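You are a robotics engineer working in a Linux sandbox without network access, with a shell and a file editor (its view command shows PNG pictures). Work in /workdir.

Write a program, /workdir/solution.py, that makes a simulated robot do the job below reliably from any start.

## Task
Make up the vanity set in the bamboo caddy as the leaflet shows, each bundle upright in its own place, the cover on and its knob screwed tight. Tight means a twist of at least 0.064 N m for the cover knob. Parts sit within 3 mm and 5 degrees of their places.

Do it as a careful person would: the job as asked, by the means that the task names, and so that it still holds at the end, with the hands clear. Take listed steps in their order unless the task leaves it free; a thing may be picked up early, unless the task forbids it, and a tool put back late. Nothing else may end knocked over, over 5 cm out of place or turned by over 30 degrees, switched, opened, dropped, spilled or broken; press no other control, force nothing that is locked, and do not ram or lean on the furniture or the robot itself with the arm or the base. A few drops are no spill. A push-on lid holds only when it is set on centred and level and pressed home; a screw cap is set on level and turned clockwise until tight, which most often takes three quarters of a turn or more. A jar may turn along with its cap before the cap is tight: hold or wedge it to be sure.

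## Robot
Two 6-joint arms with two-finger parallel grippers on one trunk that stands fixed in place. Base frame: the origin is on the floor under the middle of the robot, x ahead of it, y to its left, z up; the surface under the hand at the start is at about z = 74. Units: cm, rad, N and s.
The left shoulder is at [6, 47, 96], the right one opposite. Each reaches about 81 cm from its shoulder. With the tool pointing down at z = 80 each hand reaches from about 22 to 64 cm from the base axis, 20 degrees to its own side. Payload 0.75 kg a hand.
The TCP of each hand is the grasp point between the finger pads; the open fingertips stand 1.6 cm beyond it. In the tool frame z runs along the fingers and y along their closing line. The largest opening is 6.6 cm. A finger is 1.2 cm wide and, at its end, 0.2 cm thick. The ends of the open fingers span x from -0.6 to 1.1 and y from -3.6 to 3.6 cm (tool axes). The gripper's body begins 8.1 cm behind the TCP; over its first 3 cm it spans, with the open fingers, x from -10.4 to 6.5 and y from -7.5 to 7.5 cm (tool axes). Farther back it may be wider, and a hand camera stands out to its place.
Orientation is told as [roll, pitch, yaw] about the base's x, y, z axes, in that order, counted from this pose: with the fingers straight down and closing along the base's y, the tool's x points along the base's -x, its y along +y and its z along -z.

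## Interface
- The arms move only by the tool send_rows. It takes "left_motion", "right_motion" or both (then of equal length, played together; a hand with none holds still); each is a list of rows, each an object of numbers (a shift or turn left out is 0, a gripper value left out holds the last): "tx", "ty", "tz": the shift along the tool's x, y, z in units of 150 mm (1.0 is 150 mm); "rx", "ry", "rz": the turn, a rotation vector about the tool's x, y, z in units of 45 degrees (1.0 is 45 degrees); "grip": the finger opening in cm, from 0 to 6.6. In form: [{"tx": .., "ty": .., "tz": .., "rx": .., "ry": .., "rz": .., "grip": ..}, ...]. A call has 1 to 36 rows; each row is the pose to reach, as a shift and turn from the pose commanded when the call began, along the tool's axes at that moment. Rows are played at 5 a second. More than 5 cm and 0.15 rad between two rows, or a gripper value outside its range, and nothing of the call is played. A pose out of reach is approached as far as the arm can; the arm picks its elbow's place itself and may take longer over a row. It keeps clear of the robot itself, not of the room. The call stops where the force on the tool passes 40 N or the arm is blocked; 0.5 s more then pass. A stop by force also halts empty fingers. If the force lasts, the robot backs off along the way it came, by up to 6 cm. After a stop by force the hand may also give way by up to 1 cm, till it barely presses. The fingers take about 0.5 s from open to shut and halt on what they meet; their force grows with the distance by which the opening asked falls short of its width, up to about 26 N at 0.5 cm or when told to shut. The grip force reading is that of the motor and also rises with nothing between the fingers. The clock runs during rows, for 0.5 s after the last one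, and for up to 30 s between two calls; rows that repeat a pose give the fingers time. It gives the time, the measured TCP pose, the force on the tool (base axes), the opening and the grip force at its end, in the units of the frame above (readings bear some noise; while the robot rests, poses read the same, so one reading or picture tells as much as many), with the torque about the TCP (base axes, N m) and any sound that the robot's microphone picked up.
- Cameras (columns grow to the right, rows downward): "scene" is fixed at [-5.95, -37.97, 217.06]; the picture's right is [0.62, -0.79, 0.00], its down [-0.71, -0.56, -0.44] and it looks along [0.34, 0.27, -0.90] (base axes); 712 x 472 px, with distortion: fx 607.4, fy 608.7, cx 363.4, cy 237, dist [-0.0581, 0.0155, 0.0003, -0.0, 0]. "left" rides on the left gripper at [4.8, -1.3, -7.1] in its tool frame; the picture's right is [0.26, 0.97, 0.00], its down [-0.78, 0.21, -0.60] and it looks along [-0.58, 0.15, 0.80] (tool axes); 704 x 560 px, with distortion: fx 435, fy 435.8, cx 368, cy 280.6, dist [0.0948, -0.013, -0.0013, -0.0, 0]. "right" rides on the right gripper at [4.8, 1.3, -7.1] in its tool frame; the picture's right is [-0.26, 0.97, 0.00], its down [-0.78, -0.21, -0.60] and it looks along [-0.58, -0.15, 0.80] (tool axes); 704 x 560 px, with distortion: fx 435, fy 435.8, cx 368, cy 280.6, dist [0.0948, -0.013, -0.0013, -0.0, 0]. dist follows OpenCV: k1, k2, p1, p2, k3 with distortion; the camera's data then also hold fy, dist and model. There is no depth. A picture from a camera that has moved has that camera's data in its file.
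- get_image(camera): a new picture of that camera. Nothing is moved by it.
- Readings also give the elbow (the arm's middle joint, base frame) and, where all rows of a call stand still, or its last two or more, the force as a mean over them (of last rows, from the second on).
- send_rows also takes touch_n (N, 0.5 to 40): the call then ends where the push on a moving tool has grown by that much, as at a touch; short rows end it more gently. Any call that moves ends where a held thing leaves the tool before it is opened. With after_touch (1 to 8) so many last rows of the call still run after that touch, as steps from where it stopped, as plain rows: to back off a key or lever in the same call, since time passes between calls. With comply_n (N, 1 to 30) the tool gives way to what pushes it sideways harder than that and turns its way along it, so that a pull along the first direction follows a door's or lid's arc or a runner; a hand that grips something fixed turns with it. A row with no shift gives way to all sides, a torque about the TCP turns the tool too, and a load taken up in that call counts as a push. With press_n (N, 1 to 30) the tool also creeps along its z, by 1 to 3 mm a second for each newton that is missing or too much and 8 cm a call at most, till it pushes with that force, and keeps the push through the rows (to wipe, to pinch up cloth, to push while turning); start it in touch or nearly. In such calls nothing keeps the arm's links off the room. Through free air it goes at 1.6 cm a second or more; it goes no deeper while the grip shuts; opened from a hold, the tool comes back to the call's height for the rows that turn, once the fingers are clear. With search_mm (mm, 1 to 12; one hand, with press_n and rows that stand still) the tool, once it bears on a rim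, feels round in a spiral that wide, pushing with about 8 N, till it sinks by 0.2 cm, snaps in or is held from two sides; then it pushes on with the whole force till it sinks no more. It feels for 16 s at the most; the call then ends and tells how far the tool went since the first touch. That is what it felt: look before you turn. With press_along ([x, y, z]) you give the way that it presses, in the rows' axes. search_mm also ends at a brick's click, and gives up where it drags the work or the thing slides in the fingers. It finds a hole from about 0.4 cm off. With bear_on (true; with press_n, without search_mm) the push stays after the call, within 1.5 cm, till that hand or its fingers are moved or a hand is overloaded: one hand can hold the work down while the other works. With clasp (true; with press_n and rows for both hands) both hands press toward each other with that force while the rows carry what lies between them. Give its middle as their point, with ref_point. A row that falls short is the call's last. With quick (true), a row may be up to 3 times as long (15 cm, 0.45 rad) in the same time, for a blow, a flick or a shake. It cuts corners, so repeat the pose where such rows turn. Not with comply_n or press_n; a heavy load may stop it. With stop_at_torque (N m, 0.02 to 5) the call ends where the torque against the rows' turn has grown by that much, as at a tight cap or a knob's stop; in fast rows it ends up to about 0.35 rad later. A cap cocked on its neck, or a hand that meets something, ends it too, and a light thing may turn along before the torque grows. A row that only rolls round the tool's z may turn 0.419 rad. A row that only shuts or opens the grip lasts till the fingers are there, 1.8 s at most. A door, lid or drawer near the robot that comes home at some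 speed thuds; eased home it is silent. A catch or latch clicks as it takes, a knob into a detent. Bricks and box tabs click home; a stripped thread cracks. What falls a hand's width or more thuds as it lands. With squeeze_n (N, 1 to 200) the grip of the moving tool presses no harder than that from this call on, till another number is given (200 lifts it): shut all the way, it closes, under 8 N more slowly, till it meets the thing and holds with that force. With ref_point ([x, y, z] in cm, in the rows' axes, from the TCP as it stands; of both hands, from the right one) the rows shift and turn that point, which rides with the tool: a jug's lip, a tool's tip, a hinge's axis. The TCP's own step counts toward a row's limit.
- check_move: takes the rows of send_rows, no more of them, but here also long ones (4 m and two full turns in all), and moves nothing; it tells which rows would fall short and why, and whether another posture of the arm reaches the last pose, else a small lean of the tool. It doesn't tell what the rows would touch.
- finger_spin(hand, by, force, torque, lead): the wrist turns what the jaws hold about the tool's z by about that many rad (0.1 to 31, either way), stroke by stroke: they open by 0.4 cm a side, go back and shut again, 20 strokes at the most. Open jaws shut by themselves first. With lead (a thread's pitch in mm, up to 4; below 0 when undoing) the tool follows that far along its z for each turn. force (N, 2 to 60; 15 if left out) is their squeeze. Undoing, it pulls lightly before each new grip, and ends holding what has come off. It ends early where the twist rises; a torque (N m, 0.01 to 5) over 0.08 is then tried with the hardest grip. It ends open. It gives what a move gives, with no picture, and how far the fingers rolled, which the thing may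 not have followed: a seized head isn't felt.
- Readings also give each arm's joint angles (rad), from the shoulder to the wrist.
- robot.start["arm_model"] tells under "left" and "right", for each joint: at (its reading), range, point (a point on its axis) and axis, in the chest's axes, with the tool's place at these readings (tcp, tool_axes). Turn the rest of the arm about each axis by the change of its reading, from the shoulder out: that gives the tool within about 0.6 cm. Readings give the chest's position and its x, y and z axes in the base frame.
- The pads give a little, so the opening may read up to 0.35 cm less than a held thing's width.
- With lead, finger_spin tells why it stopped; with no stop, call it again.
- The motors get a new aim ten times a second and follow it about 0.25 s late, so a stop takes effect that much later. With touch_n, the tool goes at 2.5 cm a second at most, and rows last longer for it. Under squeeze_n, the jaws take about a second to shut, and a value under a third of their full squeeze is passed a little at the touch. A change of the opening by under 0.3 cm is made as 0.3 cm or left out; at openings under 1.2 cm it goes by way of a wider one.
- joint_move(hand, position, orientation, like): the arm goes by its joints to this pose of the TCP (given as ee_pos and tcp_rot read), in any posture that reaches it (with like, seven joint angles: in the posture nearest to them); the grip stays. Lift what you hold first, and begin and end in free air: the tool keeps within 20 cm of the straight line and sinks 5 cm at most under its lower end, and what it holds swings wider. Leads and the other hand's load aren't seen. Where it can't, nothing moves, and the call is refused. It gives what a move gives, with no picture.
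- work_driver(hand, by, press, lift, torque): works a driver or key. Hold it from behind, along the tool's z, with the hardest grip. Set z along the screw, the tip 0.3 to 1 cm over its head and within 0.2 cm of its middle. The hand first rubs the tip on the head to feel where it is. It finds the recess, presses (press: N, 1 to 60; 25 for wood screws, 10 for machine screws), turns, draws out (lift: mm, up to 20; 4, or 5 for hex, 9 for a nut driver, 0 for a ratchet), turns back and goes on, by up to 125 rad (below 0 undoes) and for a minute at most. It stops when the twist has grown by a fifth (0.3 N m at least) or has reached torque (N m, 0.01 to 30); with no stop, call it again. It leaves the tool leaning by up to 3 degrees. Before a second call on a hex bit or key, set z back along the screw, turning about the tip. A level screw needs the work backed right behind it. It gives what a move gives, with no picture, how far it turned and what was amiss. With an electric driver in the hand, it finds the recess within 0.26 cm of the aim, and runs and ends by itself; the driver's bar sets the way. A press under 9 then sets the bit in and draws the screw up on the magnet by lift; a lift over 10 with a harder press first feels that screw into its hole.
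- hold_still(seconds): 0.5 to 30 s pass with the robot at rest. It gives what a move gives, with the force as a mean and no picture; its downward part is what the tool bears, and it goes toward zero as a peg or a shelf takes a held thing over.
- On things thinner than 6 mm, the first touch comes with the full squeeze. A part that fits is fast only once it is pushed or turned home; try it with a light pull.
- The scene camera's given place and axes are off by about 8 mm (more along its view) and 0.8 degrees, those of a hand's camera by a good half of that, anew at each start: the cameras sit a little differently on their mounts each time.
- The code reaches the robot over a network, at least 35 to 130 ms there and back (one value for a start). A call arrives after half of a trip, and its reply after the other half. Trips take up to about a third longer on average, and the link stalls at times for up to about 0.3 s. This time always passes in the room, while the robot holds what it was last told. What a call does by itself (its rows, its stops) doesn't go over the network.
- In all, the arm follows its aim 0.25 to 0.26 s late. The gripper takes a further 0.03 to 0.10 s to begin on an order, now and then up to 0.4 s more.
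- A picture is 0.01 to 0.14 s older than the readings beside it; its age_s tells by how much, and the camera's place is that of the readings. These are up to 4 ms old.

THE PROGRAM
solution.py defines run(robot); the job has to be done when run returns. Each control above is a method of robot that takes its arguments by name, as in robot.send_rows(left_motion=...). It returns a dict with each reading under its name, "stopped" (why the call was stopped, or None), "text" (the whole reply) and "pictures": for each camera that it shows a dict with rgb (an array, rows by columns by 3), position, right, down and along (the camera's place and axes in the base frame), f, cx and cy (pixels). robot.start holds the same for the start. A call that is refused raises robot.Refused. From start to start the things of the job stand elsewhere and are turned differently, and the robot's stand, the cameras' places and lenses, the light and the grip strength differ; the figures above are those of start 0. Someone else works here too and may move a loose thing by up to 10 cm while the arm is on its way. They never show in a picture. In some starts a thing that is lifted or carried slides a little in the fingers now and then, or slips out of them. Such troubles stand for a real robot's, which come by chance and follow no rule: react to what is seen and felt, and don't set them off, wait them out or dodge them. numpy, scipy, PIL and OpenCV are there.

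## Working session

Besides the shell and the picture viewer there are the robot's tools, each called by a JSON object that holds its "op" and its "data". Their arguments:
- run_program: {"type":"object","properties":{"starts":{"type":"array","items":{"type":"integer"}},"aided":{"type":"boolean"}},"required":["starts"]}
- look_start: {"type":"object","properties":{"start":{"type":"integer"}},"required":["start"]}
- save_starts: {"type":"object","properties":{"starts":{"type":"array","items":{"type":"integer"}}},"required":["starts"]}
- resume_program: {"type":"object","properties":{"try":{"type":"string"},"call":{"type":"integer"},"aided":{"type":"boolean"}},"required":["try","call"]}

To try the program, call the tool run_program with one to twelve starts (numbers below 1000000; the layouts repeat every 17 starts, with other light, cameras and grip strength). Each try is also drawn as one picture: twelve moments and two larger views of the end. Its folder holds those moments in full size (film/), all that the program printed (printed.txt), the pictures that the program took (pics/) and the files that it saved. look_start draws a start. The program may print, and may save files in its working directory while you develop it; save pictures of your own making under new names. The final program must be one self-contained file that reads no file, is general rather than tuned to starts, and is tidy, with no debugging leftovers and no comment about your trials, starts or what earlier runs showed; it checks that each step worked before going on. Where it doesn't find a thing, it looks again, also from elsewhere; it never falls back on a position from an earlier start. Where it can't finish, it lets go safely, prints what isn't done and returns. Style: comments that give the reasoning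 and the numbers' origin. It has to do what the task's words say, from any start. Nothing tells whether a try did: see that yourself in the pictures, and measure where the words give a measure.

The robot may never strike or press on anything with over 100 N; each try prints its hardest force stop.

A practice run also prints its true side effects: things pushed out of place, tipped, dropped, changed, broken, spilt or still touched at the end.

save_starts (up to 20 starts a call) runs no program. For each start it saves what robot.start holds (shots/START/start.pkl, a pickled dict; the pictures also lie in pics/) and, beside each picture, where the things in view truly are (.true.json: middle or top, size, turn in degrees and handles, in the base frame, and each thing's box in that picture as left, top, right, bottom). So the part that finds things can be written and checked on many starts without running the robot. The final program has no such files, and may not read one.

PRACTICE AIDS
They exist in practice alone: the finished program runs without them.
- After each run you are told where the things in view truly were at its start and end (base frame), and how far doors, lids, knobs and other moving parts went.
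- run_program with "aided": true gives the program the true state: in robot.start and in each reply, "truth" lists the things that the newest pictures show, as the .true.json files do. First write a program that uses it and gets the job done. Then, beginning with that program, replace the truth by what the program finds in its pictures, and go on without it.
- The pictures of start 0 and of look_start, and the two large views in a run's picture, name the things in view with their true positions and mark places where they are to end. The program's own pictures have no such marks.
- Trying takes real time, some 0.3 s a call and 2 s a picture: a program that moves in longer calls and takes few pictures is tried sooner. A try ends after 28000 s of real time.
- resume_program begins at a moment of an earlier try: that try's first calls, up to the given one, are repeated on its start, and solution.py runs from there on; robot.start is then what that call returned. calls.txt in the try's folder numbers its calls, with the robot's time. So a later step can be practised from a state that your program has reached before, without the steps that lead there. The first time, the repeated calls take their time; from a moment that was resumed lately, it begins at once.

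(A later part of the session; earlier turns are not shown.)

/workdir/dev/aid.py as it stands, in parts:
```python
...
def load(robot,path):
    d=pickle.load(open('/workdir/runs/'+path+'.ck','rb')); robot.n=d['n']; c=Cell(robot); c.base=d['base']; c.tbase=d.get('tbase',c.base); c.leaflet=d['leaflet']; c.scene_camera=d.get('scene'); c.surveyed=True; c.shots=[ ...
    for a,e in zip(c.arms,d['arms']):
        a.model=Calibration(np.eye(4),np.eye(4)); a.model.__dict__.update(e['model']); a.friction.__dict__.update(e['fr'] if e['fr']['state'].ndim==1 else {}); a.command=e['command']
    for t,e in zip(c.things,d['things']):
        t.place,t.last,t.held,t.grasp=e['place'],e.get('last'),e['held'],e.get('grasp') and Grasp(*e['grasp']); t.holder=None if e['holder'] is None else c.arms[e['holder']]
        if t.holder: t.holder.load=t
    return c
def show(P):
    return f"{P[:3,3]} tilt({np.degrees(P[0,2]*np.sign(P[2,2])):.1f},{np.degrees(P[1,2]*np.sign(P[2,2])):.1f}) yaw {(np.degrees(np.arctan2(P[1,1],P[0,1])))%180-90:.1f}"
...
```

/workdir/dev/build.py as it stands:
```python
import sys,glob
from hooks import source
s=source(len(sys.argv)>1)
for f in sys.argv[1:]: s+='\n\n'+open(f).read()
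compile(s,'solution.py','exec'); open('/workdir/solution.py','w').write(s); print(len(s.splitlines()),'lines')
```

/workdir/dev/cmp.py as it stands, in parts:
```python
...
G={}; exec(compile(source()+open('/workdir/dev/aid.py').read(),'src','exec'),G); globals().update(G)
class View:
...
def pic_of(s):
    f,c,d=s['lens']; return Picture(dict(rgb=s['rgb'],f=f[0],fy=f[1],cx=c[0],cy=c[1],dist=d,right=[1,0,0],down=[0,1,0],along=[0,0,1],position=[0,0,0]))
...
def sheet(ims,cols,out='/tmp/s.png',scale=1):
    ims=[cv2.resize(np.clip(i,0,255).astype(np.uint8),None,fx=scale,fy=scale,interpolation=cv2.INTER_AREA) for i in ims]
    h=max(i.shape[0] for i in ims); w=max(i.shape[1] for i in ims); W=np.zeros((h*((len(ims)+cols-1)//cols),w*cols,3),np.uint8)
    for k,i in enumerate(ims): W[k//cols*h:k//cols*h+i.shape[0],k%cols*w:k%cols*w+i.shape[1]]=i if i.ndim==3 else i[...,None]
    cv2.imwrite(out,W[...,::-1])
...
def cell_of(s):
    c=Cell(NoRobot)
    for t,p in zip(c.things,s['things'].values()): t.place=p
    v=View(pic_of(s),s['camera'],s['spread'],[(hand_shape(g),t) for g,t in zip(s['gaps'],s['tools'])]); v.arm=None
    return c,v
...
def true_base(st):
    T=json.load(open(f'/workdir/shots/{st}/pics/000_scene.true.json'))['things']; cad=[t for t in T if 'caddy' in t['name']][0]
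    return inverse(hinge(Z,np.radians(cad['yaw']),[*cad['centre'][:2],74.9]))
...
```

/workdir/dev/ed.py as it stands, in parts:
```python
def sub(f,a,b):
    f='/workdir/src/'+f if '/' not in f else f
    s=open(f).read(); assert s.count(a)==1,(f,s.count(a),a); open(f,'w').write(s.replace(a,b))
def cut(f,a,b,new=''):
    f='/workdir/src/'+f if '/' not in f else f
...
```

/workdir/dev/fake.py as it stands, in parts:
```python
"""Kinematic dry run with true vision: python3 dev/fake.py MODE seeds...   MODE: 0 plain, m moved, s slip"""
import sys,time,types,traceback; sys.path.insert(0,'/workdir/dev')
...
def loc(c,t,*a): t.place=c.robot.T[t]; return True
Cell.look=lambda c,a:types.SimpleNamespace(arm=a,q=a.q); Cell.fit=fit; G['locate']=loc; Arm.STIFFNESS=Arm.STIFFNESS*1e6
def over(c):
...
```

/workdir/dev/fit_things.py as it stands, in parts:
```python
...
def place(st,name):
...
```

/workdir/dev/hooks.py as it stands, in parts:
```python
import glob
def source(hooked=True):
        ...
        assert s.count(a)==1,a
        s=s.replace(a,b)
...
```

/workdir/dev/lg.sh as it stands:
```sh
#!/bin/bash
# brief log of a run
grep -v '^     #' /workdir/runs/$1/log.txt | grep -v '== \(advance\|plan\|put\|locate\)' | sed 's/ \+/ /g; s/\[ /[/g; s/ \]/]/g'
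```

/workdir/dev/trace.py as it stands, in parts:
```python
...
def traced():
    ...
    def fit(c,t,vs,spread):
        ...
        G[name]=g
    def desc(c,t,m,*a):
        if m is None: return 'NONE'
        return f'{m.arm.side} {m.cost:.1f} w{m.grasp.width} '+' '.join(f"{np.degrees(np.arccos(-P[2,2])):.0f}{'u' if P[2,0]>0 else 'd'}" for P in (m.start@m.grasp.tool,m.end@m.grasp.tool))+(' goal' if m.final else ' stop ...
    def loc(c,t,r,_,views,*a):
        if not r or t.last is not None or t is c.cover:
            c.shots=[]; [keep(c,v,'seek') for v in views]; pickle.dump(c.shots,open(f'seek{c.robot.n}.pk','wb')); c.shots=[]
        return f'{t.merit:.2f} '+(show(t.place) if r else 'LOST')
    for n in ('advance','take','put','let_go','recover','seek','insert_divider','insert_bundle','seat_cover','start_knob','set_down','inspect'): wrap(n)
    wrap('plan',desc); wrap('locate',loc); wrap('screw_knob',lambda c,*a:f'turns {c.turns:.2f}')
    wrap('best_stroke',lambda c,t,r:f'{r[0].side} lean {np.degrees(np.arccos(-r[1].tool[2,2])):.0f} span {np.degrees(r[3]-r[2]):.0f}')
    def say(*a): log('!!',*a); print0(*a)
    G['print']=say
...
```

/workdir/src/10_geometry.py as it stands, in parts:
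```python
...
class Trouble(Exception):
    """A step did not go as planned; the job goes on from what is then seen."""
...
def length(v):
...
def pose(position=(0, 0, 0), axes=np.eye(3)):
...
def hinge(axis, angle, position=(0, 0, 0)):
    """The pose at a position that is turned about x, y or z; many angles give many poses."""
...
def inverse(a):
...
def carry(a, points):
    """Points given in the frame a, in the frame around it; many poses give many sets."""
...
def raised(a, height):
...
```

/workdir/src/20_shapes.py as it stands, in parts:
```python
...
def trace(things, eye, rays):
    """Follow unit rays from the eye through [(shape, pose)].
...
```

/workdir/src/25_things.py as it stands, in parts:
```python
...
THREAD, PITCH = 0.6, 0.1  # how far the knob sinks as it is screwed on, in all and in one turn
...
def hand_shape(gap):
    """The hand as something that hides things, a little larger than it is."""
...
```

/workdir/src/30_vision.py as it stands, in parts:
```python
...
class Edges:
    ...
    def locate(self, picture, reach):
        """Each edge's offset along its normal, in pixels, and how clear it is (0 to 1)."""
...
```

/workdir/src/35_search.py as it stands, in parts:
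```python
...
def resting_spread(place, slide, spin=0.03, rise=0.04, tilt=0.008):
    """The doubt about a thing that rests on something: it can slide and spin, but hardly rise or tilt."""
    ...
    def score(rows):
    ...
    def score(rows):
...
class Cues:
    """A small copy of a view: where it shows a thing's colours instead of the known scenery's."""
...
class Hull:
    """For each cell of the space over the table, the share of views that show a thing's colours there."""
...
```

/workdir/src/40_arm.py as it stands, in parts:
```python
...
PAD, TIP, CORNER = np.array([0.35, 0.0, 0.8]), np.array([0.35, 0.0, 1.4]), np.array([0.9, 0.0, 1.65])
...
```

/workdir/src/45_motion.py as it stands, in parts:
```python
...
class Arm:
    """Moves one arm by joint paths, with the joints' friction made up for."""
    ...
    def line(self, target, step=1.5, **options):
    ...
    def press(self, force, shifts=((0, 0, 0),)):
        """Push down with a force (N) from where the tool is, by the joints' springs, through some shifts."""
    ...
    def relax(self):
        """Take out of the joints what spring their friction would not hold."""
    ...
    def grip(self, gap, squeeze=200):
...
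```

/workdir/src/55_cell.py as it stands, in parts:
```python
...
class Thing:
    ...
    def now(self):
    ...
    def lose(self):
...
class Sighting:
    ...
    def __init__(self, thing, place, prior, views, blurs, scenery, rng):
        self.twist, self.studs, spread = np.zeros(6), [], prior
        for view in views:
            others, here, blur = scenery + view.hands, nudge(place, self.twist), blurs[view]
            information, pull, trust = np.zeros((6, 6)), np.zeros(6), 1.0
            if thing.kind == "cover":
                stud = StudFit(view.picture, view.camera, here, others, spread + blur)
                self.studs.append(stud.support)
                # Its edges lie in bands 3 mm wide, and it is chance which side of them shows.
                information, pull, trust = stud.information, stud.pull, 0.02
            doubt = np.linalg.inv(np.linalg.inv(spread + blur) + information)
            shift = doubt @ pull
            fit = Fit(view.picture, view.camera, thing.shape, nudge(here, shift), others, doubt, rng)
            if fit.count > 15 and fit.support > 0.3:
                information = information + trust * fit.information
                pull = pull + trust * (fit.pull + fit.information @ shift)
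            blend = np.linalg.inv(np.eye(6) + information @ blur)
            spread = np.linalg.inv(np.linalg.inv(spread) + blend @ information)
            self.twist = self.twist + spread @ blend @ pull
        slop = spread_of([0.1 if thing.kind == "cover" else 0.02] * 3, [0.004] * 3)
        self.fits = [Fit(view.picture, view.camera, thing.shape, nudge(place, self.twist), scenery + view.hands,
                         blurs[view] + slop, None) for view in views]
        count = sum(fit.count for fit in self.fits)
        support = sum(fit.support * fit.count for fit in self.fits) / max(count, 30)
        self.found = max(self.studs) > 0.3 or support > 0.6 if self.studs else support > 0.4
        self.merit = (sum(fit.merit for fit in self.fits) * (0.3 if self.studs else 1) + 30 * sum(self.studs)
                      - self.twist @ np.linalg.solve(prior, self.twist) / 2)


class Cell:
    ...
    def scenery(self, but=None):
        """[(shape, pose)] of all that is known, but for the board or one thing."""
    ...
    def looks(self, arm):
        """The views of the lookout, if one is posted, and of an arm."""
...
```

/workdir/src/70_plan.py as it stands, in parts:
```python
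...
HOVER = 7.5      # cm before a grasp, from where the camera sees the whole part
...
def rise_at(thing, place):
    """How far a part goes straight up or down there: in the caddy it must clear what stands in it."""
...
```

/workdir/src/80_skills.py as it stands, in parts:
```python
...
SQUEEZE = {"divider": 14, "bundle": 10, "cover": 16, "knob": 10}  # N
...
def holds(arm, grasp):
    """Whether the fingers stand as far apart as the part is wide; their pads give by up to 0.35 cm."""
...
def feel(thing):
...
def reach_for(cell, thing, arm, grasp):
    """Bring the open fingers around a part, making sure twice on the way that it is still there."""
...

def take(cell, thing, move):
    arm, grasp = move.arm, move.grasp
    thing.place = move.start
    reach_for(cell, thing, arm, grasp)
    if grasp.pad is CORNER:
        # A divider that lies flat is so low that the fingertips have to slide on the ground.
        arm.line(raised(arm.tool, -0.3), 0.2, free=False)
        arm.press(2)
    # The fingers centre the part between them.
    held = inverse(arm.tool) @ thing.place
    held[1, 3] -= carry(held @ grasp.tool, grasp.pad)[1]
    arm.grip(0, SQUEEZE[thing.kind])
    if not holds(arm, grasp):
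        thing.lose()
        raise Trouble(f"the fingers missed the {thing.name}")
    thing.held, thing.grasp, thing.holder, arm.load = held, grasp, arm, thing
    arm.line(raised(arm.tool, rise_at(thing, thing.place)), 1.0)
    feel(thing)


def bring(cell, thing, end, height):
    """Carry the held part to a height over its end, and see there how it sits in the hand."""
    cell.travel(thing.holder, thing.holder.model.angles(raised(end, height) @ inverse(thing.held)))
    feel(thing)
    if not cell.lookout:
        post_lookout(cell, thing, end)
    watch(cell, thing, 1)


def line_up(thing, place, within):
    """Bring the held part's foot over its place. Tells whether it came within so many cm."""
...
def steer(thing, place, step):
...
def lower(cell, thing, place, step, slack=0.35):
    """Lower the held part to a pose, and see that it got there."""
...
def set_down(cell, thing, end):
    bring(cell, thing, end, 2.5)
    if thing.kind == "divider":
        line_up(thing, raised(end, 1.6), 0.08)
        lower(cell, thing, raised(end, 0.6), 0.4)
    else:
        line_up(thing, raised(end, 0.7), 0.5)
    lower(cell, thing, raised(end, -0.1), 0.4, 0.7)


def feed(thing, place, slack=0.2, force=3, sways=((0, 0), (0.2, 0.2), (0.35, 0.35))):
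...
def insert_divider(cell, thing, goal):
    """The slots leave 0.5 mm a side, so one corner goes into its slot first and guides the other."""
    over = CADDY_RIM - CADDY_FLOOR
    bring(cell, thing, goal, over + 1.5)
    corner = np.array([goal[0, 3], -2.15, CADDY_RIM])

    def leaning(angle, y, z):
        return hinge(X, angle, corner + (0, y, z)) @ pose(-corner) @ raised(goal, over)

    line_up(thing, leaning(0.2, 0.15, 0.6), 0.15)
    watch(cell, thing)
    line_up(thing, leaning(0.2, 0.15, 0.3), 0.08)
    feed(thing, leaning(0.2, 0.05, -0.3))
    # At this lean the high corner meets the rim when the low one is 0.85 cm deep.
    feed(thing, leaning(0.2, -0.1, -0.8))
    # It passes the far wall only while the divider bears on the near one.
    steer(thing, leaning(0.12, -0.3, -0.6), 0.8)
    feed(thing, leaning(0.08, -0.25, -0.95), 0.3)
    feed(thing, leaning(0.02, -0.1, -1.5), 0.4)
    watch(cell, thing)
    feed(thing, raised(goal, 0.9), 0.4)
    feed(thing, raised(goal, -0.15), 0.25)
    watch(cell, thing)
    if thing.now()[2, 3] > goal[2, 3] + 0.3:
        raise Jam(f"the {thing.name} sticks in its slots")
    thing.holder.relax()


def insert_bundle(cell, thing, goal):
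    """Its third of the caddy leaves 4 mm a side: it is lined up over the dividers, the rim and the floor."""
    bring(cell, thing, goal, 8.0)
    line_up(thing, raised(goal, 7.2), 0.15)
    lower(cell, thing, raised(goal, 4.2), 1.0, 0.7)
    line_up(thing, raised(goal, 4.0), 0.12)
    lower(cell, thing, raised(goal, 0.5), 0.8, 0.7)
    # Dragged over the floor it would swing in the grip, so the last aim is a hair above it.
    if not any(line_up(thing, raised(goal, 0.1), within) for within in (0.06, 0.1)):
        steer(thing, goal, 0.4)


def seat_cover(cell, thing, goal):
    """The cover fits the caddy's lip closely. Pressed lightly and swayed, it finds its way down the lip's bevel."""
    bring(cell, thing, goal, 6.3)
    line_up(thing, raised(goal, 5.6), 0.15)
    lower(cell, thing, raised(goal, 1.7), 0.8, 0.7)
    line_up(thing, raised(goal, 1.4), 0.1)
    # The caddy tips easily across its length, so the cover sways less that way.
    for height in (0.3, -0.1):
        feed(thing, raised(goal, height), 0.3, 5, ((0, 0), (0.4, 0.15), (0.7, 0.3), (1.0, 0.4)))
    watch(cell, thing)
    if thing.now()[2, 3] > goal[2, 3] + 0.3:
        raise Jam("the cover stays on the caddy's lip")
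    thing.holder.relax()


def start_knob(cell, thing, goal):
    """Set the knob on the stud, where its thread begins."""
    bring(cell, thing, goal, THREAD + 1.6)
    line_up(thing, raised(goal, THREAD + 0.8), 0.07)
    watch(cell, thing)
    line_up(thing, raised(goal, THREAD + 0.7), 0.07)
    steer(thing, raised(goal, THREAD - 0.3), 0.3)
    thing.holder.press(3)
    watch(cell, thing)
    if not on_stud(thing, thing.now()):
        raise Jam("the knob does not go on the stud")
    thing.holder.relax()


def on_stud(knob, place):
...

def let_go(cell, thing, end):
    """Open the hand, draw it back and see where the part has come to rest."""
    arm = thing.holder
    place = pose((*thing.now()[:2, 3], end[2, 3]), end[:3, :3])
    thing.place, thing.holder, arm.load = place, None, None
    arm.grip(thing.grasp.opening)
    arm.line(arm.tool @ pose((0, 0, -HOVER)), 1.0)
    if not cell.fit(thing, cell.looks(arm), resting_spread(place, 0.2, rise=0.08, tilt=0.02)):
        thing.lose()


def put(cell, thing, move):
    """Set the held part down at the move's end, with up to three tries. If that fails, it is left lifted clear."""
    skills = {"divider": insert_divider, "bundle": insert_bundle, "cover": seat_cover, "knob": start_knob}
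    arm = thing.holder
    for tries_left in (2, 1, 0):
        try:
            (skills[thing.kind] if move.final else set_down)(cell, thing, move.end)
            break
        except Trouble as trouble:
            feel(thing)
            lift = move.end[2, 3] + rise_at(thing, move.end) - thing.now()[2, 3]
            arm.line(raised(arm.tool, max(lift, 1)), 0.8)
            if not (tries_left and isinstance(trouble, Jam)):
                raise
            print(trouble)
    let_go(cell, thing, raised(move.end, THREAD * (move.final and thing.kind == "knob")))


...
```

```bash
cd /workdir && export OMP_NUM_THREADS=1 OPENBLAS_NUM_THREADS=1 && PYTHONPATH=dev python3 - <<'E'
from ed import *
sub('55_cell.py','if fit.count > 15 and fit.support > 0.3:','if fit.count > 15 and fit.support > 0.28:')
sub('55_cell.py','''        self.found = max(self.studs) > 0.3 or support > 0.6 if self.studs else support > 0.4
''','''        # Over 0.4 of a part's edges show where it is, and about 0.2 by chance on other things.
        self.found = max(self.studs) > 0.3 or support > 0.6 if self.studs else support > 0.32
''')
cut('80_skills.py','def take(cell','def bring(','''def clasp(thing, arm, grasp):
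    """Shut the fingers, which centre the part between them."""
    held = inverse(arm.tool) @ thing.place
    held[1, 3] -= carry(held @ grasp.tool, grasp.pad)[1]
    arm.grip(0, SQUEEZE[thing.kind])
    if not holds(arm, grasp):
        thing.lose()
        raise Trouble(f"the fingers missed the {thing.name}")
    thing.held, thing.grasp, thing.holder, arm.load = held, grasp, arm, thing


def release(thing, end):
    """Open the fingers; the part should come to rest as high and as level as its end."""
    arm = thing.holder
    thing.place, thing.holder, arm.load = pose((*thing.now()[:2, 3], end[2, 3]), end[:3, :3]), None, None
    arm.grip(thing.grasp.opening)


def seen_at_rest(cell, thing, arm):
    return cell.fit(thing, cell.looks(arm), resting_spread(thing.place, 0.2, rise=0.08, tilt=0.02))


def take(cell, thing, move):
    arm, grasp = move.arm, move.grasp
    thing.place = move.start
    reach_for(cell, thing, arm, grasp)
    if grasp.pad is CORNER:
        # A divider that lies flat is so low that the fingertips have to slide on the ground.
        arm.line(raised(arm.tool, -0.3), 0.2, free=False)
        arm.press(2)
    clasp(thing, arm, grasp)
    arm.line(raised(arm.tool, rise_at(thing, thing.place)), 1.0)
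    feel(thing)


''')
sub('80_skills.py','''    lower(cell, thing, raised(end, -0.1), 0.4, 0.7)
''','''    lower(cell, thing, raised(end, -0.1), 0.4, 0.7)
    release(thing, end)
''')
sub('80_skills.py','''sticks in its slots")
    thing.holder.relax()
''','''sticks in its slots")
    thing.holder.relax()
    release(thing, goal)
''')
sub('80_skills.py','''caddy's lip")
    thing.holder.relax()
''','''caddy's lip")
    thing.holder.relax()
    release(thing, goal)
''')
sub('80_skills.py','''on the stud")
    thing.holder.relax()
''','''on the stud")
    thing.holder.relax()
    release(thing, raised(goal, THREAD))
''')
cut('80_skills.py','''    lower(cell, thing, raised(goal, 0.5), 0.8, 0.7)''','def seat_cover','''    # The hand twitches by up to 2 mm as it opens, so the bundle is set down until it stands well.
    for tries_left in range(6, -1, -1):
        lower(cell, thing, raised(goal, 0.5), 0.8, 0.7)
        # Dragged over the floor it would swing in the grip, so the last aim is a hair above it.
        if not any(line_up(thing, raised(goal, 0.1), within) for within in (0.06, 0.1)):
            steer(thing, goal, 0.4)
        release(thing, goal)
        if not (tries_left and seen_at_rest(cell, thing, arm) and length(thing.place[:2, 3] - goal[:2, 3]) > 0.14):
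            return
        clasp(thing, arm, thing.grasp)


''')
sub('80_skills.py','''    bring(cell, thing, goal, 8.0)''','''    arm = thing.holder
    bring(cell, thing, goal, 8.0)''')
cut('80_skills.py','def let_go(','def put(')
sub('80_skills.py','''        except Trouble as trouble:
            feel(thing)
''','''        except Trouble as trouble:
            if not (thing.holder and holds(arm, thing.grasp)):
                raise
''')
sub('80_skills.py','''    let_go(cell, thing, raised(move.end, THREAD * (move.final and thing.kind == "knob")))
''','''    arm.line(arm.tool @ pose((0, 0, -HOVER)), 1.0)
    if not seen_at_rest(cell, thing, arm):
        thing.lose()
''')
sub('80_skills.py','''Set the held part down at the move's end, with up to three tries. If that fails, it is left lifted clear."""''','''Set the held part down at the move's end and see where it rests. After three jams it is left lifted clear."""''')
sub('dev/trace.py',"'let_go',","'seen_at_rest',")
sub('dev/fake.py',"'let_go',","")
sub('dev/fake.py',"Arm.STIFFNESS=","G['survey']=None; Arm.STIFFNESS=")
E
python3 dev/lint.py; dev/f2.sh 0 0 3; python3 dev/build.py dev/aid.py dev/trace.py
```

```text
long 10
0 | OK  [674s 13s]
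2 | OK  [738s 8s]
1 | OK  [749s 8s]
3 | OK  [618s 5s]
2358 lines
```

{"op": "run_program", "data": {"starts": [40,42,46,48], "aided": true}}

```text
start 40: the program ran to its end; ended at 407 s after 161 calls; force stops 0; side effects: none; picture: runs/030_start40/film.png
truly, at the start (base frame, cm): divider middle [49.3, -13.1, 78.5], turned -88.0 degrees; pink swab bundle middle [37.8, 36.3, 75.8], turned -174.0 degrees; blue banded pad stack middle [64.8, -1.7, 77.4], turned -84.0 degrees; black swab bundle middle [33.4, 19.7, 78.6], turned -41.0 degrees; clear cover middle [59.3, 11.4, 78.3], turned -115.0 degrees; cover knob middle [41.7, -22.4, 76.2], turned -21.0 degrees; bamboo caddy middle [43.8, 1.7, 76.9], turned -88.0 degrees; vanity set kitting board middle [44.8, 1.7, 75.2], turned -88.0 degrees
truly, at the end (base frame, cm): divider middle [49.3, -13.1, 78.5], turned -88.0 degrees; divider middle [49.5, -19.1, 78.5], turned -88.0 degrees; pink swab bundle middle [37.8, 36.3, 75.8], turned -174.0 degrees; blue banded pad stack middle [64.8, -1.7, 77.4], turned -84.0 degrees; black swab bundle middle [33.4, 19.7, 78.6], turned -41.0 degrees; clear cover middle [59.3, 11.4, 78.3], turned -115.0 degrees; cover knob middle [41.7, -22.4, 76.2], turned -21.0 degrees
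the cover is not found
the cover is not found
the cover is not found
the cover is not found
ABORT
calls 161 robot 407s real 506s cpu 50 {'send_rows': 350, 'get_image': 94}

start 42: the program ran to its end; ended at 652 s after 339 calls; force stops 0; side effects: none; picture: runs/030_start42/film.png
truly, at the start (base frame, cm): divider middle [52.2, -3.2, 78.5], turned -84.0 degrees; divider middle [52.8, -9.1, 78.5], turned -84.0 degrees; pink swab bundle middle [24.5, 19.5, 75.8], turned -86.0 degrees; blue banded pad stack middle [53.3, 45.7, 75.9], turned -172.0 degrees; black swab bundle middle [37.2, 6.6, 78.6], turned 40.0 degrees; clear cover middle [60.4, -15.2, 78.1], turned 180.0 degrees; cover knob middle [46.9, -6.4, 76.2], turned -137.0 degrees; bamboo caddy middle [45.7, 11.2, 76.9], turned -84.0 degrees; vanity set kitting board middle [46.7, 11.3, 75.2], turned -84.0 degrees
truly, at the end (base frame, cm): divider middle [45.3, 13.7, 78.8], turned -84.0 degrees; divider middle [45.9, 8.8, 78.8], turned -84.0 degrees; pink swab bundle middle [45.2, 16.2, 79.2], turned 129.0 degrees; blue banded pad stack middle [45.5, 11.3, 78.9], turned -6.0 degrees; black swab bundle middle [46.2, 6.2, 79.2], turned 127.0 degrees; clear cover middle [45.5, 11.2, 81.5], turned -84.0 degrees; cover knob middle [45.5, 11.2, 85.8], turned 111.0 degrees; bamboo caddy middle [45.6, 11.2, 76.9], turned -84.0 degrees; vanity set kitting board middle [46.6, 11.3, 75.2], turned -84.0 degrees; vanity set leaflet middle [79.2, 22.9, 87.3], turned -74.0 degrees
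ABORT
calls 339 robot 652s real 1068s cpu 68 {'send_rows': 882, 'get_image': 97}

start 46: the program ran to its end; ended at 831 s after 431 calls; force stops 0; side effects: none; picture: runs/030_start46/film.png
truly, at the start (base frame, cm): divider middle [59.2, -20.5, 78.5], turned -87.0 degrees; divider middle [59.5, -26.5, 78.5], turned -87.0 degrees; pink swab bundle middle [32.5, 4.1, 75.8], turned 90.0 degrees; blue banded pad stack middle [71.9, 14.2, 77.4], turned 82.0 degrees; black swab bundle middle [45.8, -7.6, 78.6], turned -136.0 degrees; clear cover middle [65.5, -5.9, 78.3], turned -114.0 degrees; cover knob middle [40.9, 10.9, 76.2], turned 64.0 degrees; bamboo caddy middle [53.5, -5.7, 76.9], turned -87.0 degrees; vanity set kitting board middle [54.5, -5.7, 75.2], turned -87.0 degrees
truly, at the end (base frame, cm): divider middle [53.6, -8.3, 78.8], turned -87.0 degrees; divider middle [53.3, -3.3, 78.8], turned -87.0 degrees; pink swab bundle middle [53.4, -0.7, 79.2], turned -136.0 degrees; blue banded pad stack middle [53.4, -5.9, 78.9], turned 38.0 degrees; black swab bundle middle [53.6, -10.7, 79.2], turned -139.0 degrees; clear cover middle [60.9, -8.2, 77.8], turned -87.0 degrees; cover knob middle [40.9, 10.9, 76.2], turned 64.0 degrees; bamboo caddy middle [53.5, -5.8, 76.9], turned -87.0 degrees; vanity set kitting board middle [54.5, -5.7, 75.2], turned -87.0 degrees; vanity set leaflet middle [87.1, -11.6, 87.3], turned -89.0 degrees
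no arm can bring the pad stack to its place
stopped in row 13 (right hand): the held thing left the tool; the commanded pose is now the measured one
the fingers missed the cover
the fingers missed the cover
ABORT
calls 431 robot 831s real 1323s cpu 84 {'send_rows': 1101, 'get_image': 118}

start 48: the program ran to its end; ended at 700 s after 358 calls; force stops 0; side effects: none; picture: runs/030_start48/film.png
truly, at the start (base frame, cm): divider middle [44.7, -6.6, 78.5], turned -87.0 degrees; divider middle [45.0, -12.6, 78.5], turned -87.0 degrees; pink swab bundle middle [39.6, 29.0, 78.6], turned -53.0 degrees; blue banded pad stack middle [61.0, 9.2, 75.8], turned -83.0 degrees; black swab bundle middle [29.6, 24.4, 78.6], turned 107.0 degrees; clear cover middle [49.4, 8.7, 78.3], turned -87.0 degrees; cover knob middle [38.3, -8.1, 76.2], turned -106.0 degrees; bamboo caddy middle [38.9, 8.2, 76.9], turned -87.0 degrees; vanity set kitting board middle [39.9, 8.2, 75.2], turned -87.0 degrees
truly, at the end (base frame, cm): divider middle [38.8, 10.7, 78.8], turned -87.0 degrees; divider middle [39.0, 5.7, 78.8], turned -88.0 degrees; pink swab bundle middle [38.7, 13.2, 79.2], turned -31.0 degrees; blue banded pad stack middle [38.9, 8.3, 78.9], turned 44.0 degrees; black swab bundle middle [39.3, 3.3, 79.2], turned 164.0 degrees; clear cover middle [38.9, 8.1, 81.5], turned -87.0 degrees; cover knob middle [38.9, 8.1, 85.8], turned 168.0 degrees; bamboo caddy middle [38.9, 8.1, 76.9], turned -87.0 degrees; vanity set kitting board middle [39.9, 8.2, 75.2], turned -87.0 degrees; vanity set leaflet middle [75.4, 7.3, 87.3], turned -89.0 degrees
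the right divider catches
the right divider catches
ABORT
calls 358 robot 700s real 1201s cpu 78 {'send_rows': 990, 'get_image': 111}
```

```bash
cd /workdir && dev/lg.sh 030_start40 | cut -c1-150 | head -16; ls runs/030_start40 runs/030_start46/*.pk | grep -v '/v' | tr '\n' ' '; awk '/== take cover/,0' runs/030_start46/log.txt | sed 's/ \+/ /g' | head -48 | cut -c1-170
```

```text
 -> 0.54 [15.02 4.96 3.6] tilt(0.0,0.0) yaw 0.4
 -> 0.52 [20.99 4.94 3.52] tilt(1.3,1.3) yaw -0.2
 -> 0.35 [-34.8 -5. 0.92] tilt(-57.3,-2.3) yaw 2.3
 -> 0.51 [4.11 20.85 2.55] tilt(0.0,-0.0) yaw 51.2
 -> 0.42 [-18.33 -9.83 3.75] tilt(0.0,-0.0) yaw -84.9
 -> 0.50 [24.02 -2.9 1.3] tilt(-0.0,-0.0) yaw -14.3
 -> 0.27 LOST
== seek cover #34 t74
 -> 0.27 LOST
!! the cover is not found
== recover #65 t171
== seek cover #65 t171
 -> 0.27 LOST
!! the cover is not found
== recover #97 t252
== seek cover #97 t252
runs/030_start46/seek160.pk runs/030_start46/seek290.pk runs/030_start46/seek35.pk runs/030_start46/seek416.pk  runs/030_start40: at129.ck at34.ck at65.ck at97.ck calls.txt film film.png log.txt pics printed.txt seek129.pk seek161.pk seek34.pk seek65.pk seek97.pk solution.py == take cover #263 t505
 #264 l n20 q2 2.09 lag[ 8 4 -4 -16 0 18] F[ 2. -1. 1.] M-0.05 gap 6.59 [-48.78 -23.55 27.27] 
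 #265 r n27 q2 1.14 lag[ -9 5 13 -27 -2 -1] F[-5. -3. 1.] M0.01 gap 3.00 [ 6.27 9.14 11.95] 
v044 #266 cover ok0 B0.8 T123/0.98 S0.76 d0.04/0 [ 0.73 11.95 2.91] tilt(0.0,0.0) yaw -27.0 | true [ 0.83 11.97 2.9 ] tilt 0 yaw -27
 #267 r n8 q2 1.02 lag[ -9 6 18 -22 -3 -4] F[-5. -2. 2.] M0.05 gap 3.00 [ 4.26 10.13 9.78] 
v045 #268 cover ok0 B0.8 T97/0.96 S0.78 d0.02/0 [ 0.74 11.96 2.92] tilt(0.1,0.0) yaw -27.0 | true [ 0.83 11.97 2.9 ] tilt 0 yaw -27
 #269 r n6 q2 0.95 lag[ -9 5 12 -31 -7 4] F[-6. -3. 0.] M0.01 gap 3.00 [ 3.45 10.69 9.22] 
 #270 r n3 q2 0.95 lag[ -9 11 -1 -27 0 7] F[2. 1. 0.] M0.04 gap 3.00 [ 3.35 10.48 8.81] 
 #271 r n3 q2 0.95 lag[ -9 40 -1 -31 4 10] F[ 2. 2. -1.] M0.0 gap 3.00 [ 3.38 10.48 8.77] 
 #272 r n3 q2 0.95 lag[ -9 40 -1 -31 2 10] F[ 1. 0. -3.] M-0.02 gap 3.00 [ 3.4 10.52 8.78] 
 #273 r n3 q2 0.95 lag[ -9 41 0 -32 3 10] F[ 2. 1. -2.] M-0.03 gap 3.00 [ 3.4 10.52 8.78] 
 #274 r n3 q2 0.95 lag[ -9 41 0 -32 3 10] F[ 2. 0. -2.] M0.0 gap 3.00 [ 3.4 10.52 8.78] 
 #275 r n9 q2 0.74 lag[ -8 15 1 -28 3 4] F[-4. -2. 2.] M0.04 gap 3.00 [ 0.96 11.79 7.08] 
 #276 r n3 q2 0.76 lag[ 2 40 -1 -28 2 8] F[ 7. 3. -3.] M0.02 gap 3.00 [ 1.13 11.77 6.95] 
 #277 r n3 q2 0.76 lag[ 0 37 6 -19 2 -1] F[-0. 1. 0.] M0.01 gap 0.46 [ 1.21 11.73 6.96] 
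 #278 r n2 q2 0.76 lag[ 0 37 6 -19 2 -1] F[-0. 1. -1.] M0.01 gap 0.46 [ 1.21 11.73 6.96] 
 #279 r n9 q2 0.75 lag[ 0 48 2 -26 7 1] F[ 4. 2. -5.] M0.01 gap 0.46 [ 0.77 11.87 5.73] tilt(0.2,0.4) yaw -26.8 
== plan cover #279 t536
 -> right 5.6 w0.58 50u 50u stop [ 6. -10. 2.9] tilt(0.0,0.0) yaw 0.0
== put cover #279 t536
== set_down cover #279 t536
 #280 r n20 q2 1.61 lag[0 0 0 0 0 0] F[ 0. -0. 0.] M-0.04 gap 0.00 [ 3.97 -3.65 13.92] tilt(2.7,-7.8) yaw -4.5 stopped in row 13 (right hand): the held thing left the too
!! stopped in row 13 (right hand): the held thing left the tool; the commanded pose is now the measured one
== recover #280 t540
== advance #280 t540
== seek cover #280 t540
 #281 r n24 q2 2.10 lag[-3 -5 0 10 -2 -1] F[3. 1. 1.] M-0.07 gap 0.00 [ 35.25 -27.65 27.51] 
 #283 r n13 q2 1.57 lag[-6 -7 8 -7 4 11] F[-3. -1. -1.] M-0.04 gap 6.56 [ 14.2 -12.07 24.85] 
 #285 r n22 q2 1.38 lag[-7 -3 5 -4 5 8] F[-1. -5. 0.] M-0.06 gap 6.56 [ 2.76 -16.02 19.1 ] 
 #287 r n10 q2 1.99 lag[ 6 15 -4 -14 5 9] F[ 2. 3. -1.] M-0.03 gap 6.56 [ 9.99 -15.7 16.96] 
 #289 r n15 q2 2.03 lag[ 4 -10 -5 -1 2 2] F[1. 1. 1.] M0.01 gap 6.56 [ 14.96 -10.63 12.75] 
== locate cover #290 t560
 -> 0.55 [2.88 6.59 2.9 ] tilt(0.0,0.0) yaw 0.2
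== advance #290 t560
== inspect #290 t560
 #291 r n19 q2 2.10 lag[ 4 -5 0 11 -6 -8] F[3. 1. 0.] M0.03 gap 6.56 [ 35.32 -27.6 27.18] 
 #292 l n19 q2 1.31 lag[ 0 2 -14 8 12 -12] F[-4. 2. 1.] M0.01 gap 6.59 [-7.79 -3.13 14.26] 
 #294 l n19 q2 2.10 lag[ 6 12 -6 -18 -9 18] F[ 2. -1. 1.] M0.01 gap 6.59 [-48.83 -23.32 27.05] 
 #295 r n18 q2 1.26 lag[-5 1 -4 -7 16 2] F[-4. -4. -1.] M0.04 gap 6.56 [ 1.16 -6.67 15.79] 
v046 #296 pink ok1 B0.8 T130/0.71 B0.8 T129/0.74 d0.56/0 [-5.42 -0.29 4.37] tilt(-0.4,-0.1) yaw 0.2 | true [-5.32 -0.22 4.3 ] tilt 0 yaw -50
v047 #296 pad s ok0 B0.8 T85/0.96 B0.8 T129/0.95 d0.09/0 [ 0.15 -0.03 3.94] tilt(-0.4,-0.4) yaw -1.5 | true [ 0.2 -0.01 4. ] tilt 0 yaw 125
v048 #296 black ok0 B0.8 T88/0.75 B0.8 T118/0.71 d0.24/0 [ 4.84 -0.3 4.32] tilt(-1.0,-0.4) yaw -14.3 | true [ 4.89 -0.36 4.3 ] tilt 0 yaw -53
== advance #296 t580
== plan pink bundle #296 t580
 -> left 2.0 w3.7 38u 38u goal
== take pink bundle #296 t580
 #297 r n18 q2 2.11 lag[ 4 -5 2 5 -7 3] F[2. 0. 1.] M-0.03 gap 6.56 [ 35.47 -27.62 27.01] 
 #298 l n25 q2 1.24 lag[ 1 -4 -2 1 11 9] F[-4. 3. 1.] M-0.06 gap 5.59 [-9.79 -1.59 12.11] 
```

View /workdir/runs/030_start46/film.png

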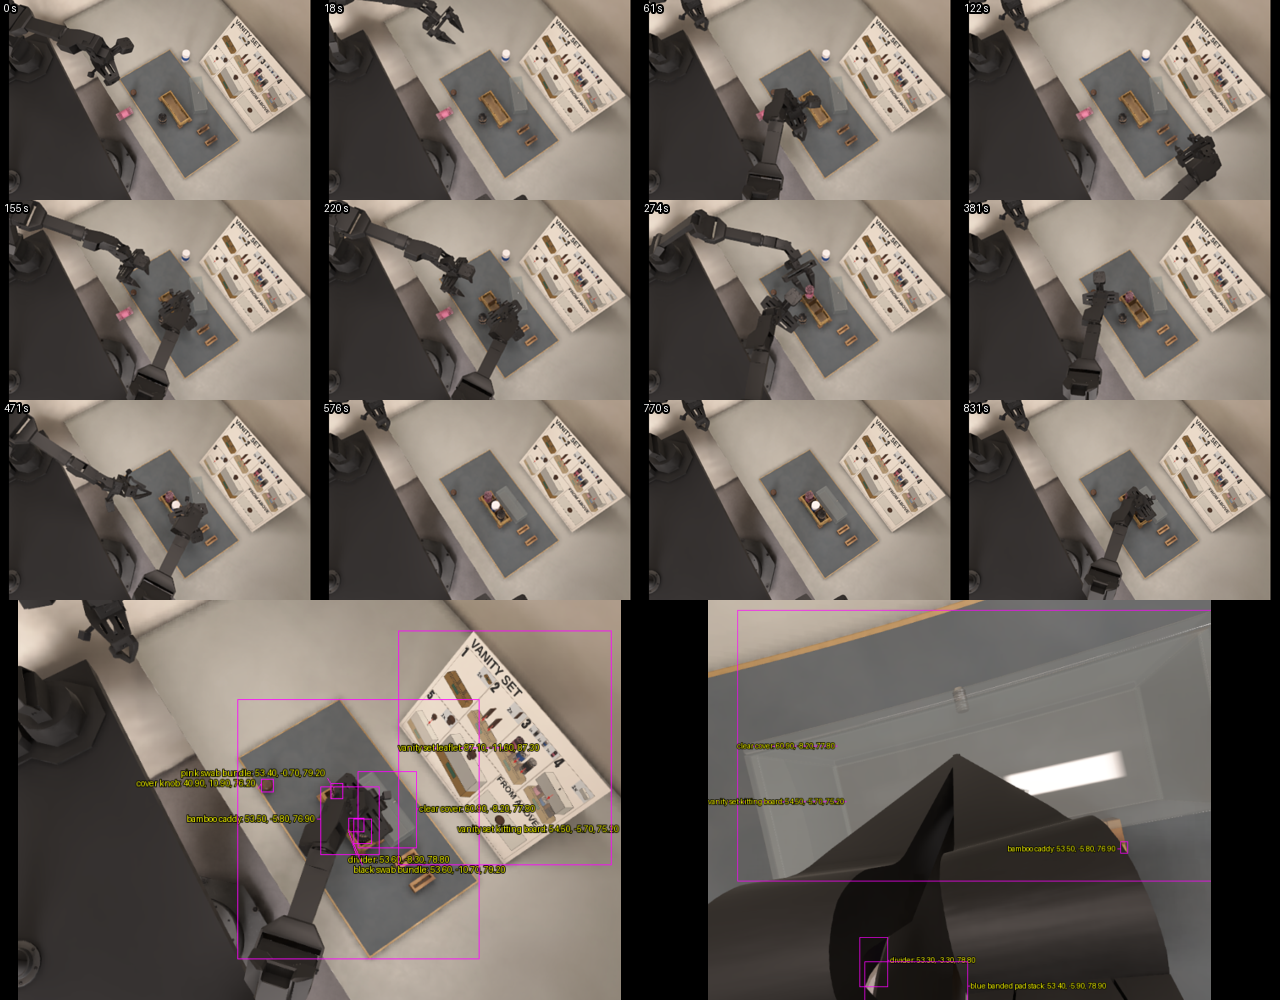

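```bash
cd /workdir && export OMP_NUM_THREADS=1 OPENBLAS_NUM_THREADS=1; for r in 42 46 48; do dev/lg.sh 030_start$r | grep '^v' | grep 'MISS\| d\(0.[4-9]\|[1-9]\)\| d0.../[1-9][0-9]' | sed "s/^/$r /" | cut -c1-170;  done; grep -h SOUND runs/030*/log.txt | cut -c1-200; dev/lg.sh 030_start46 | grep -B6 -A4 'no arm' | cut -c1-150;  dev/lg.sh 030_start46 | head -7; cat /tmp/c.py; python3 - <<'E'
import sys; sys.path.insert(0,'/workdir/dev')
from cmp import *
S=pickle.load(open('runs/030_start40/seek34.pk','rb'))
sheet([s['rgb'] for s in S[:15]][::2][:6],3,scale=.7)
E
```

```text
42 v057 #322 knob ok2 B0.7 T109/0.75 B0.5 T111/0.71 d0.59/7 [0.07 -0.22 11.75] tilt(-6.1,4.7) yaw -29.7 | true [0.07 -0.31 11.7] tilt 7 yaw 195
46 v046 #296 pink ok1 B0.8 T130/0.71 B0.8 T129/0.74 d0.56/0 [-5.42 -0.29 4.37] tilt(-0.4,-0.1) yaw 0.2 | true [-5.32 -0.22 4.3] tilt 0 yaw -50
48 v014 #117 right ok0 B0.8 T98/0.67 B0.7 T93/0.75 d0.40/7 [2.16 0.01 9.03] tilt(7.3,0.2) yaw 0.2 | true [2.21 0.08 9.1] tilt 7 yaw 0
v019 #138 pink ok0 B0.9 T151/0.75 B0.6 T139/0.71 d0.02/1 [-5.02 0.07 5.09] tilt(-0.1,0.5) yaw 0.5 | true [-5. 0.16 5.] tilt 1 yaw -56
== seen_at_rest pink bundle #142 t288
v020 #144 pink ok0 B0.9 T146/0.68 B0.6 T141/0.82 d0.08/0 [-5. 0.06 4.37] tilt(0.1,-0.3) yaw 0.3 | true [-4.9 0.16 4.3] tilt 0 yaw -57
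== seen_at_rest pink bundle #145 t292
v021 #147 pink ok2 B0.9 T184/0.73 B0.8 T167/0.72 d0.01/1 [-5. 0.05 4.36] tilt(-0.7,0.2) yaw 0.3 | true [-4.9 0.16 4.3] tilt 0 yaw -57
 -> NONE
!! no arm can bring the pad stack to its place
== recover #147 t292
== seek pad stack #149 t297
 -> 0.57 [-19.11 19.22 2.55] tilt(-0.0,-0.0) yaw 17.0
 -> left 8.2 w3.7 52u 52u stop [-12. -10. 3.45] tilt(0.0,0.0) yaw -30.0
 -> 0.54 [20.95 4.96 3.6] tilt(0.0,0.0) yaw -1.6
 -> 0.54 [15. 4.94 3.6] tilt(0.0,0.0) yaw -0.1
 -> 0.35 [-10.77 -20.5 0.92] tilt(0.3,-57.3) yaw -89.7
 -> 0.58 [-19.09 19.24 2.55] tilt(-0.0,-0.0) yaw -66.9
 -> 0.35 [1.49 -7.8 3.75] tilt(-0.0,0.0) yaw -86.2
 -> 0.49 [-17.22 -11.84 1.3] tilt(-0.0,0.0) yaw 13.8
 -> 0.50 [0.71 11.92 2.9] tilt(-0.0,-0.0) yaw -27.0
import sys; sys.path.insert(0,'/workdir/dev')
from cmp import *
for st in map(int,sys.argv[1:]):
    c,V,T=surveyed(st); out=f'{st:2d}'
    for t in c.bundles+[c.knob,c.cover]:
        ok=locate(c,t,V); P=t.place; k=0 if t is c.cover else 2
        out+=f' | {t.merit:.2f} '+(f'{P[0,3]:.0f},{P[1,3]:.0f},{P[2,3]:.2f} e{length(P[:3,3]-T[t.name][:3,3]):.1f} t{np.degrees(np.arccos(np.clip(P[2,2],-1,1))):.0f}'+(f' y{np.degrees(np.arctan2(P[1,k],P[0,k]))%180:.0f}' if abs(P[2,k])<.7 else '') if ok else 'LOST')
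    print(out,flush=True)
    pickle.dump(dict(places=[t.place for t in c.things]),open(f'/workdir/shots/{st}/found.pkl','wb'))
```

View /tmp/s.png

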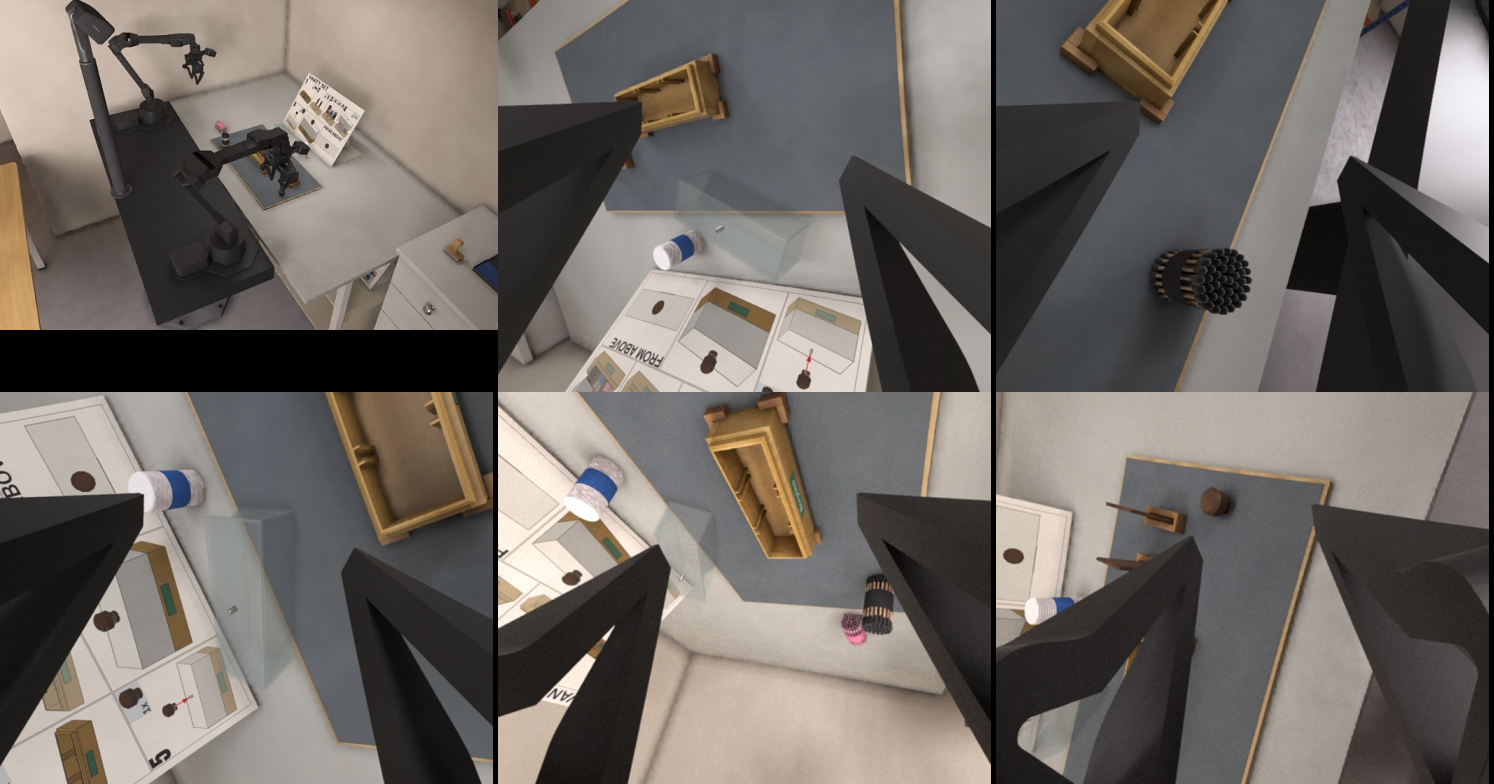

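```bash
cd /workdir && export OMP_NUM_THREADS=1 OPENBLAS_NUM_THREADS=1; cat >> dev/cmp.py <<'E'
def sought(run,n):
    S=pickle.load(open(f'/workdir/runs/{run}/seek{n}.pk','rb')); c,_=cell_of(S[0]); c.leaflet=S[0]['leaflet']; V=[]
    for s in S:
        v=View(pic_of(s),s['camera'],s['spread'],[(hand_shape(g),t) for g,t in zip(s['gaps'],s['tools'])]); v.arm=s['side'] and c.arms[s['side']=='right']; V.append(v)
    return c,V
E
python3 - <<'E'
import sys; sys.path.insert(0,'/workdir/dev')
import cmp
from cmp import *
c,V=sought('030_start40',34); t=c.cover; m0=match
def m(c,t,v,reach,grain):
    P=t.place; r=m0(c,t,v,reach,grain); print(grain,show(P),'->',show(t.place),'%.2f'%r); return r
cmp.G['match']=m
print(locate(c,t,V),show(c.leaflet))
T=true_base(6)@hinge(Z,np.radians(-115),[59.3,11.4,77.8]); print(show(T))
C=[Cues(v,c.scenery(t),t.shape) for v in V]; h=Hull(t,C,(-42,-26,-.7),(42,28,8.5)); print(h.score(T))
t.place=T; m(c,t,V,(0.15,0.15,0.15,.04,.04,.04),.05)
sheet([np.dstack([k.cue*255]*2+[(k.depth==0)*255]) for k in C],5,scale=1.2)
E
```

```text
0.3 [38.32 10.2   2.  ] tilt(0.0,0.0) yaw 88.7 -> [41.29 12.7   2.  ] tilt(0.0,0.0) yaw -63.0 0.28
0.15 [41.29 12.7   2.  ] tilt(0.0,0.0) yaw -63.0 -> [41.16 13.04  2.26] tilt(2.5,-7.0) yaw -55.9 0.26
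0.05 [41.16 13.04  2.26] tilt(2.5,-7.0) yaw -55.9 -> [41.01 12.94  2.14] tilt(-0.1,-9.7) yaw -56.6 0.25
0.3 [38.26  5.05  2.  ] tilt(0.0,0.0) yaw -89.4 -> [41.29  6.22  2.  ] tilt(0.0,0.0) yaw 61.0 0.14
0.15 [41.29  6.22  2.  ] tilt(0.0,0.0) yaw 61.0 -> [41.82  6.    2.65] tilt(0.2,12.3) yaw 80.2 0.09
0.05 [41.82  6.    2.65] tilt(0.2,12.3) yaw 80.2 -> [42.24  5.94  2.46] tilt(2.7,10.7) yaw 75.1 0.14
0.3 [38.28 13.72  2.  ] tilt(0.0,0.0) yaw 89.2 -> [40.96 12.45  2.  ] tilt(0.0,0.0) yaw -64.5 0.21
0.15 [40.96 12.45  2.  ] tilt(0.0,0.0) yaw -64.5 -> [41.04 13.    2.05] tilt(5.4,-7.6) yaw -55.0 0.25
0.05 [41.04 13.    2.05] tilt(5.4,-7.6) yaw -55.0 -> [41.16 12.91  2.14] tilt(4.8,-10.2) yaw -55.3 0.21
0.15 [0.   0.   6.05] tilt(0.0,0.0) yaw 0.0 -> [ 0.3  -0.63  5.12] tilt(4.3,-16.4) yaw 1.1 0.27
0.05 [ 0.3  -0.63  5.12] tilt(4.3,-16.4) yaw 1.1 -> [ 0.19 -0.53  5.02] tilt(3.7,-18.1) yaw 1.0 0.21
False [-2.84 33.7  13.39] tilt(2.7,-49.4) yaw 3.2
[-9.15 15.83  2.9 ] tilt(0.0,0.0) yaw -27.0
0.1431919
0.05 [-9.15 15.83  2.9 ] tilt(0.0,0.0) yaw -27.0 -> [-9.24 15.88  2.9 ] tilt(-0.2,-1.2) yaw -26.3 0.49
```

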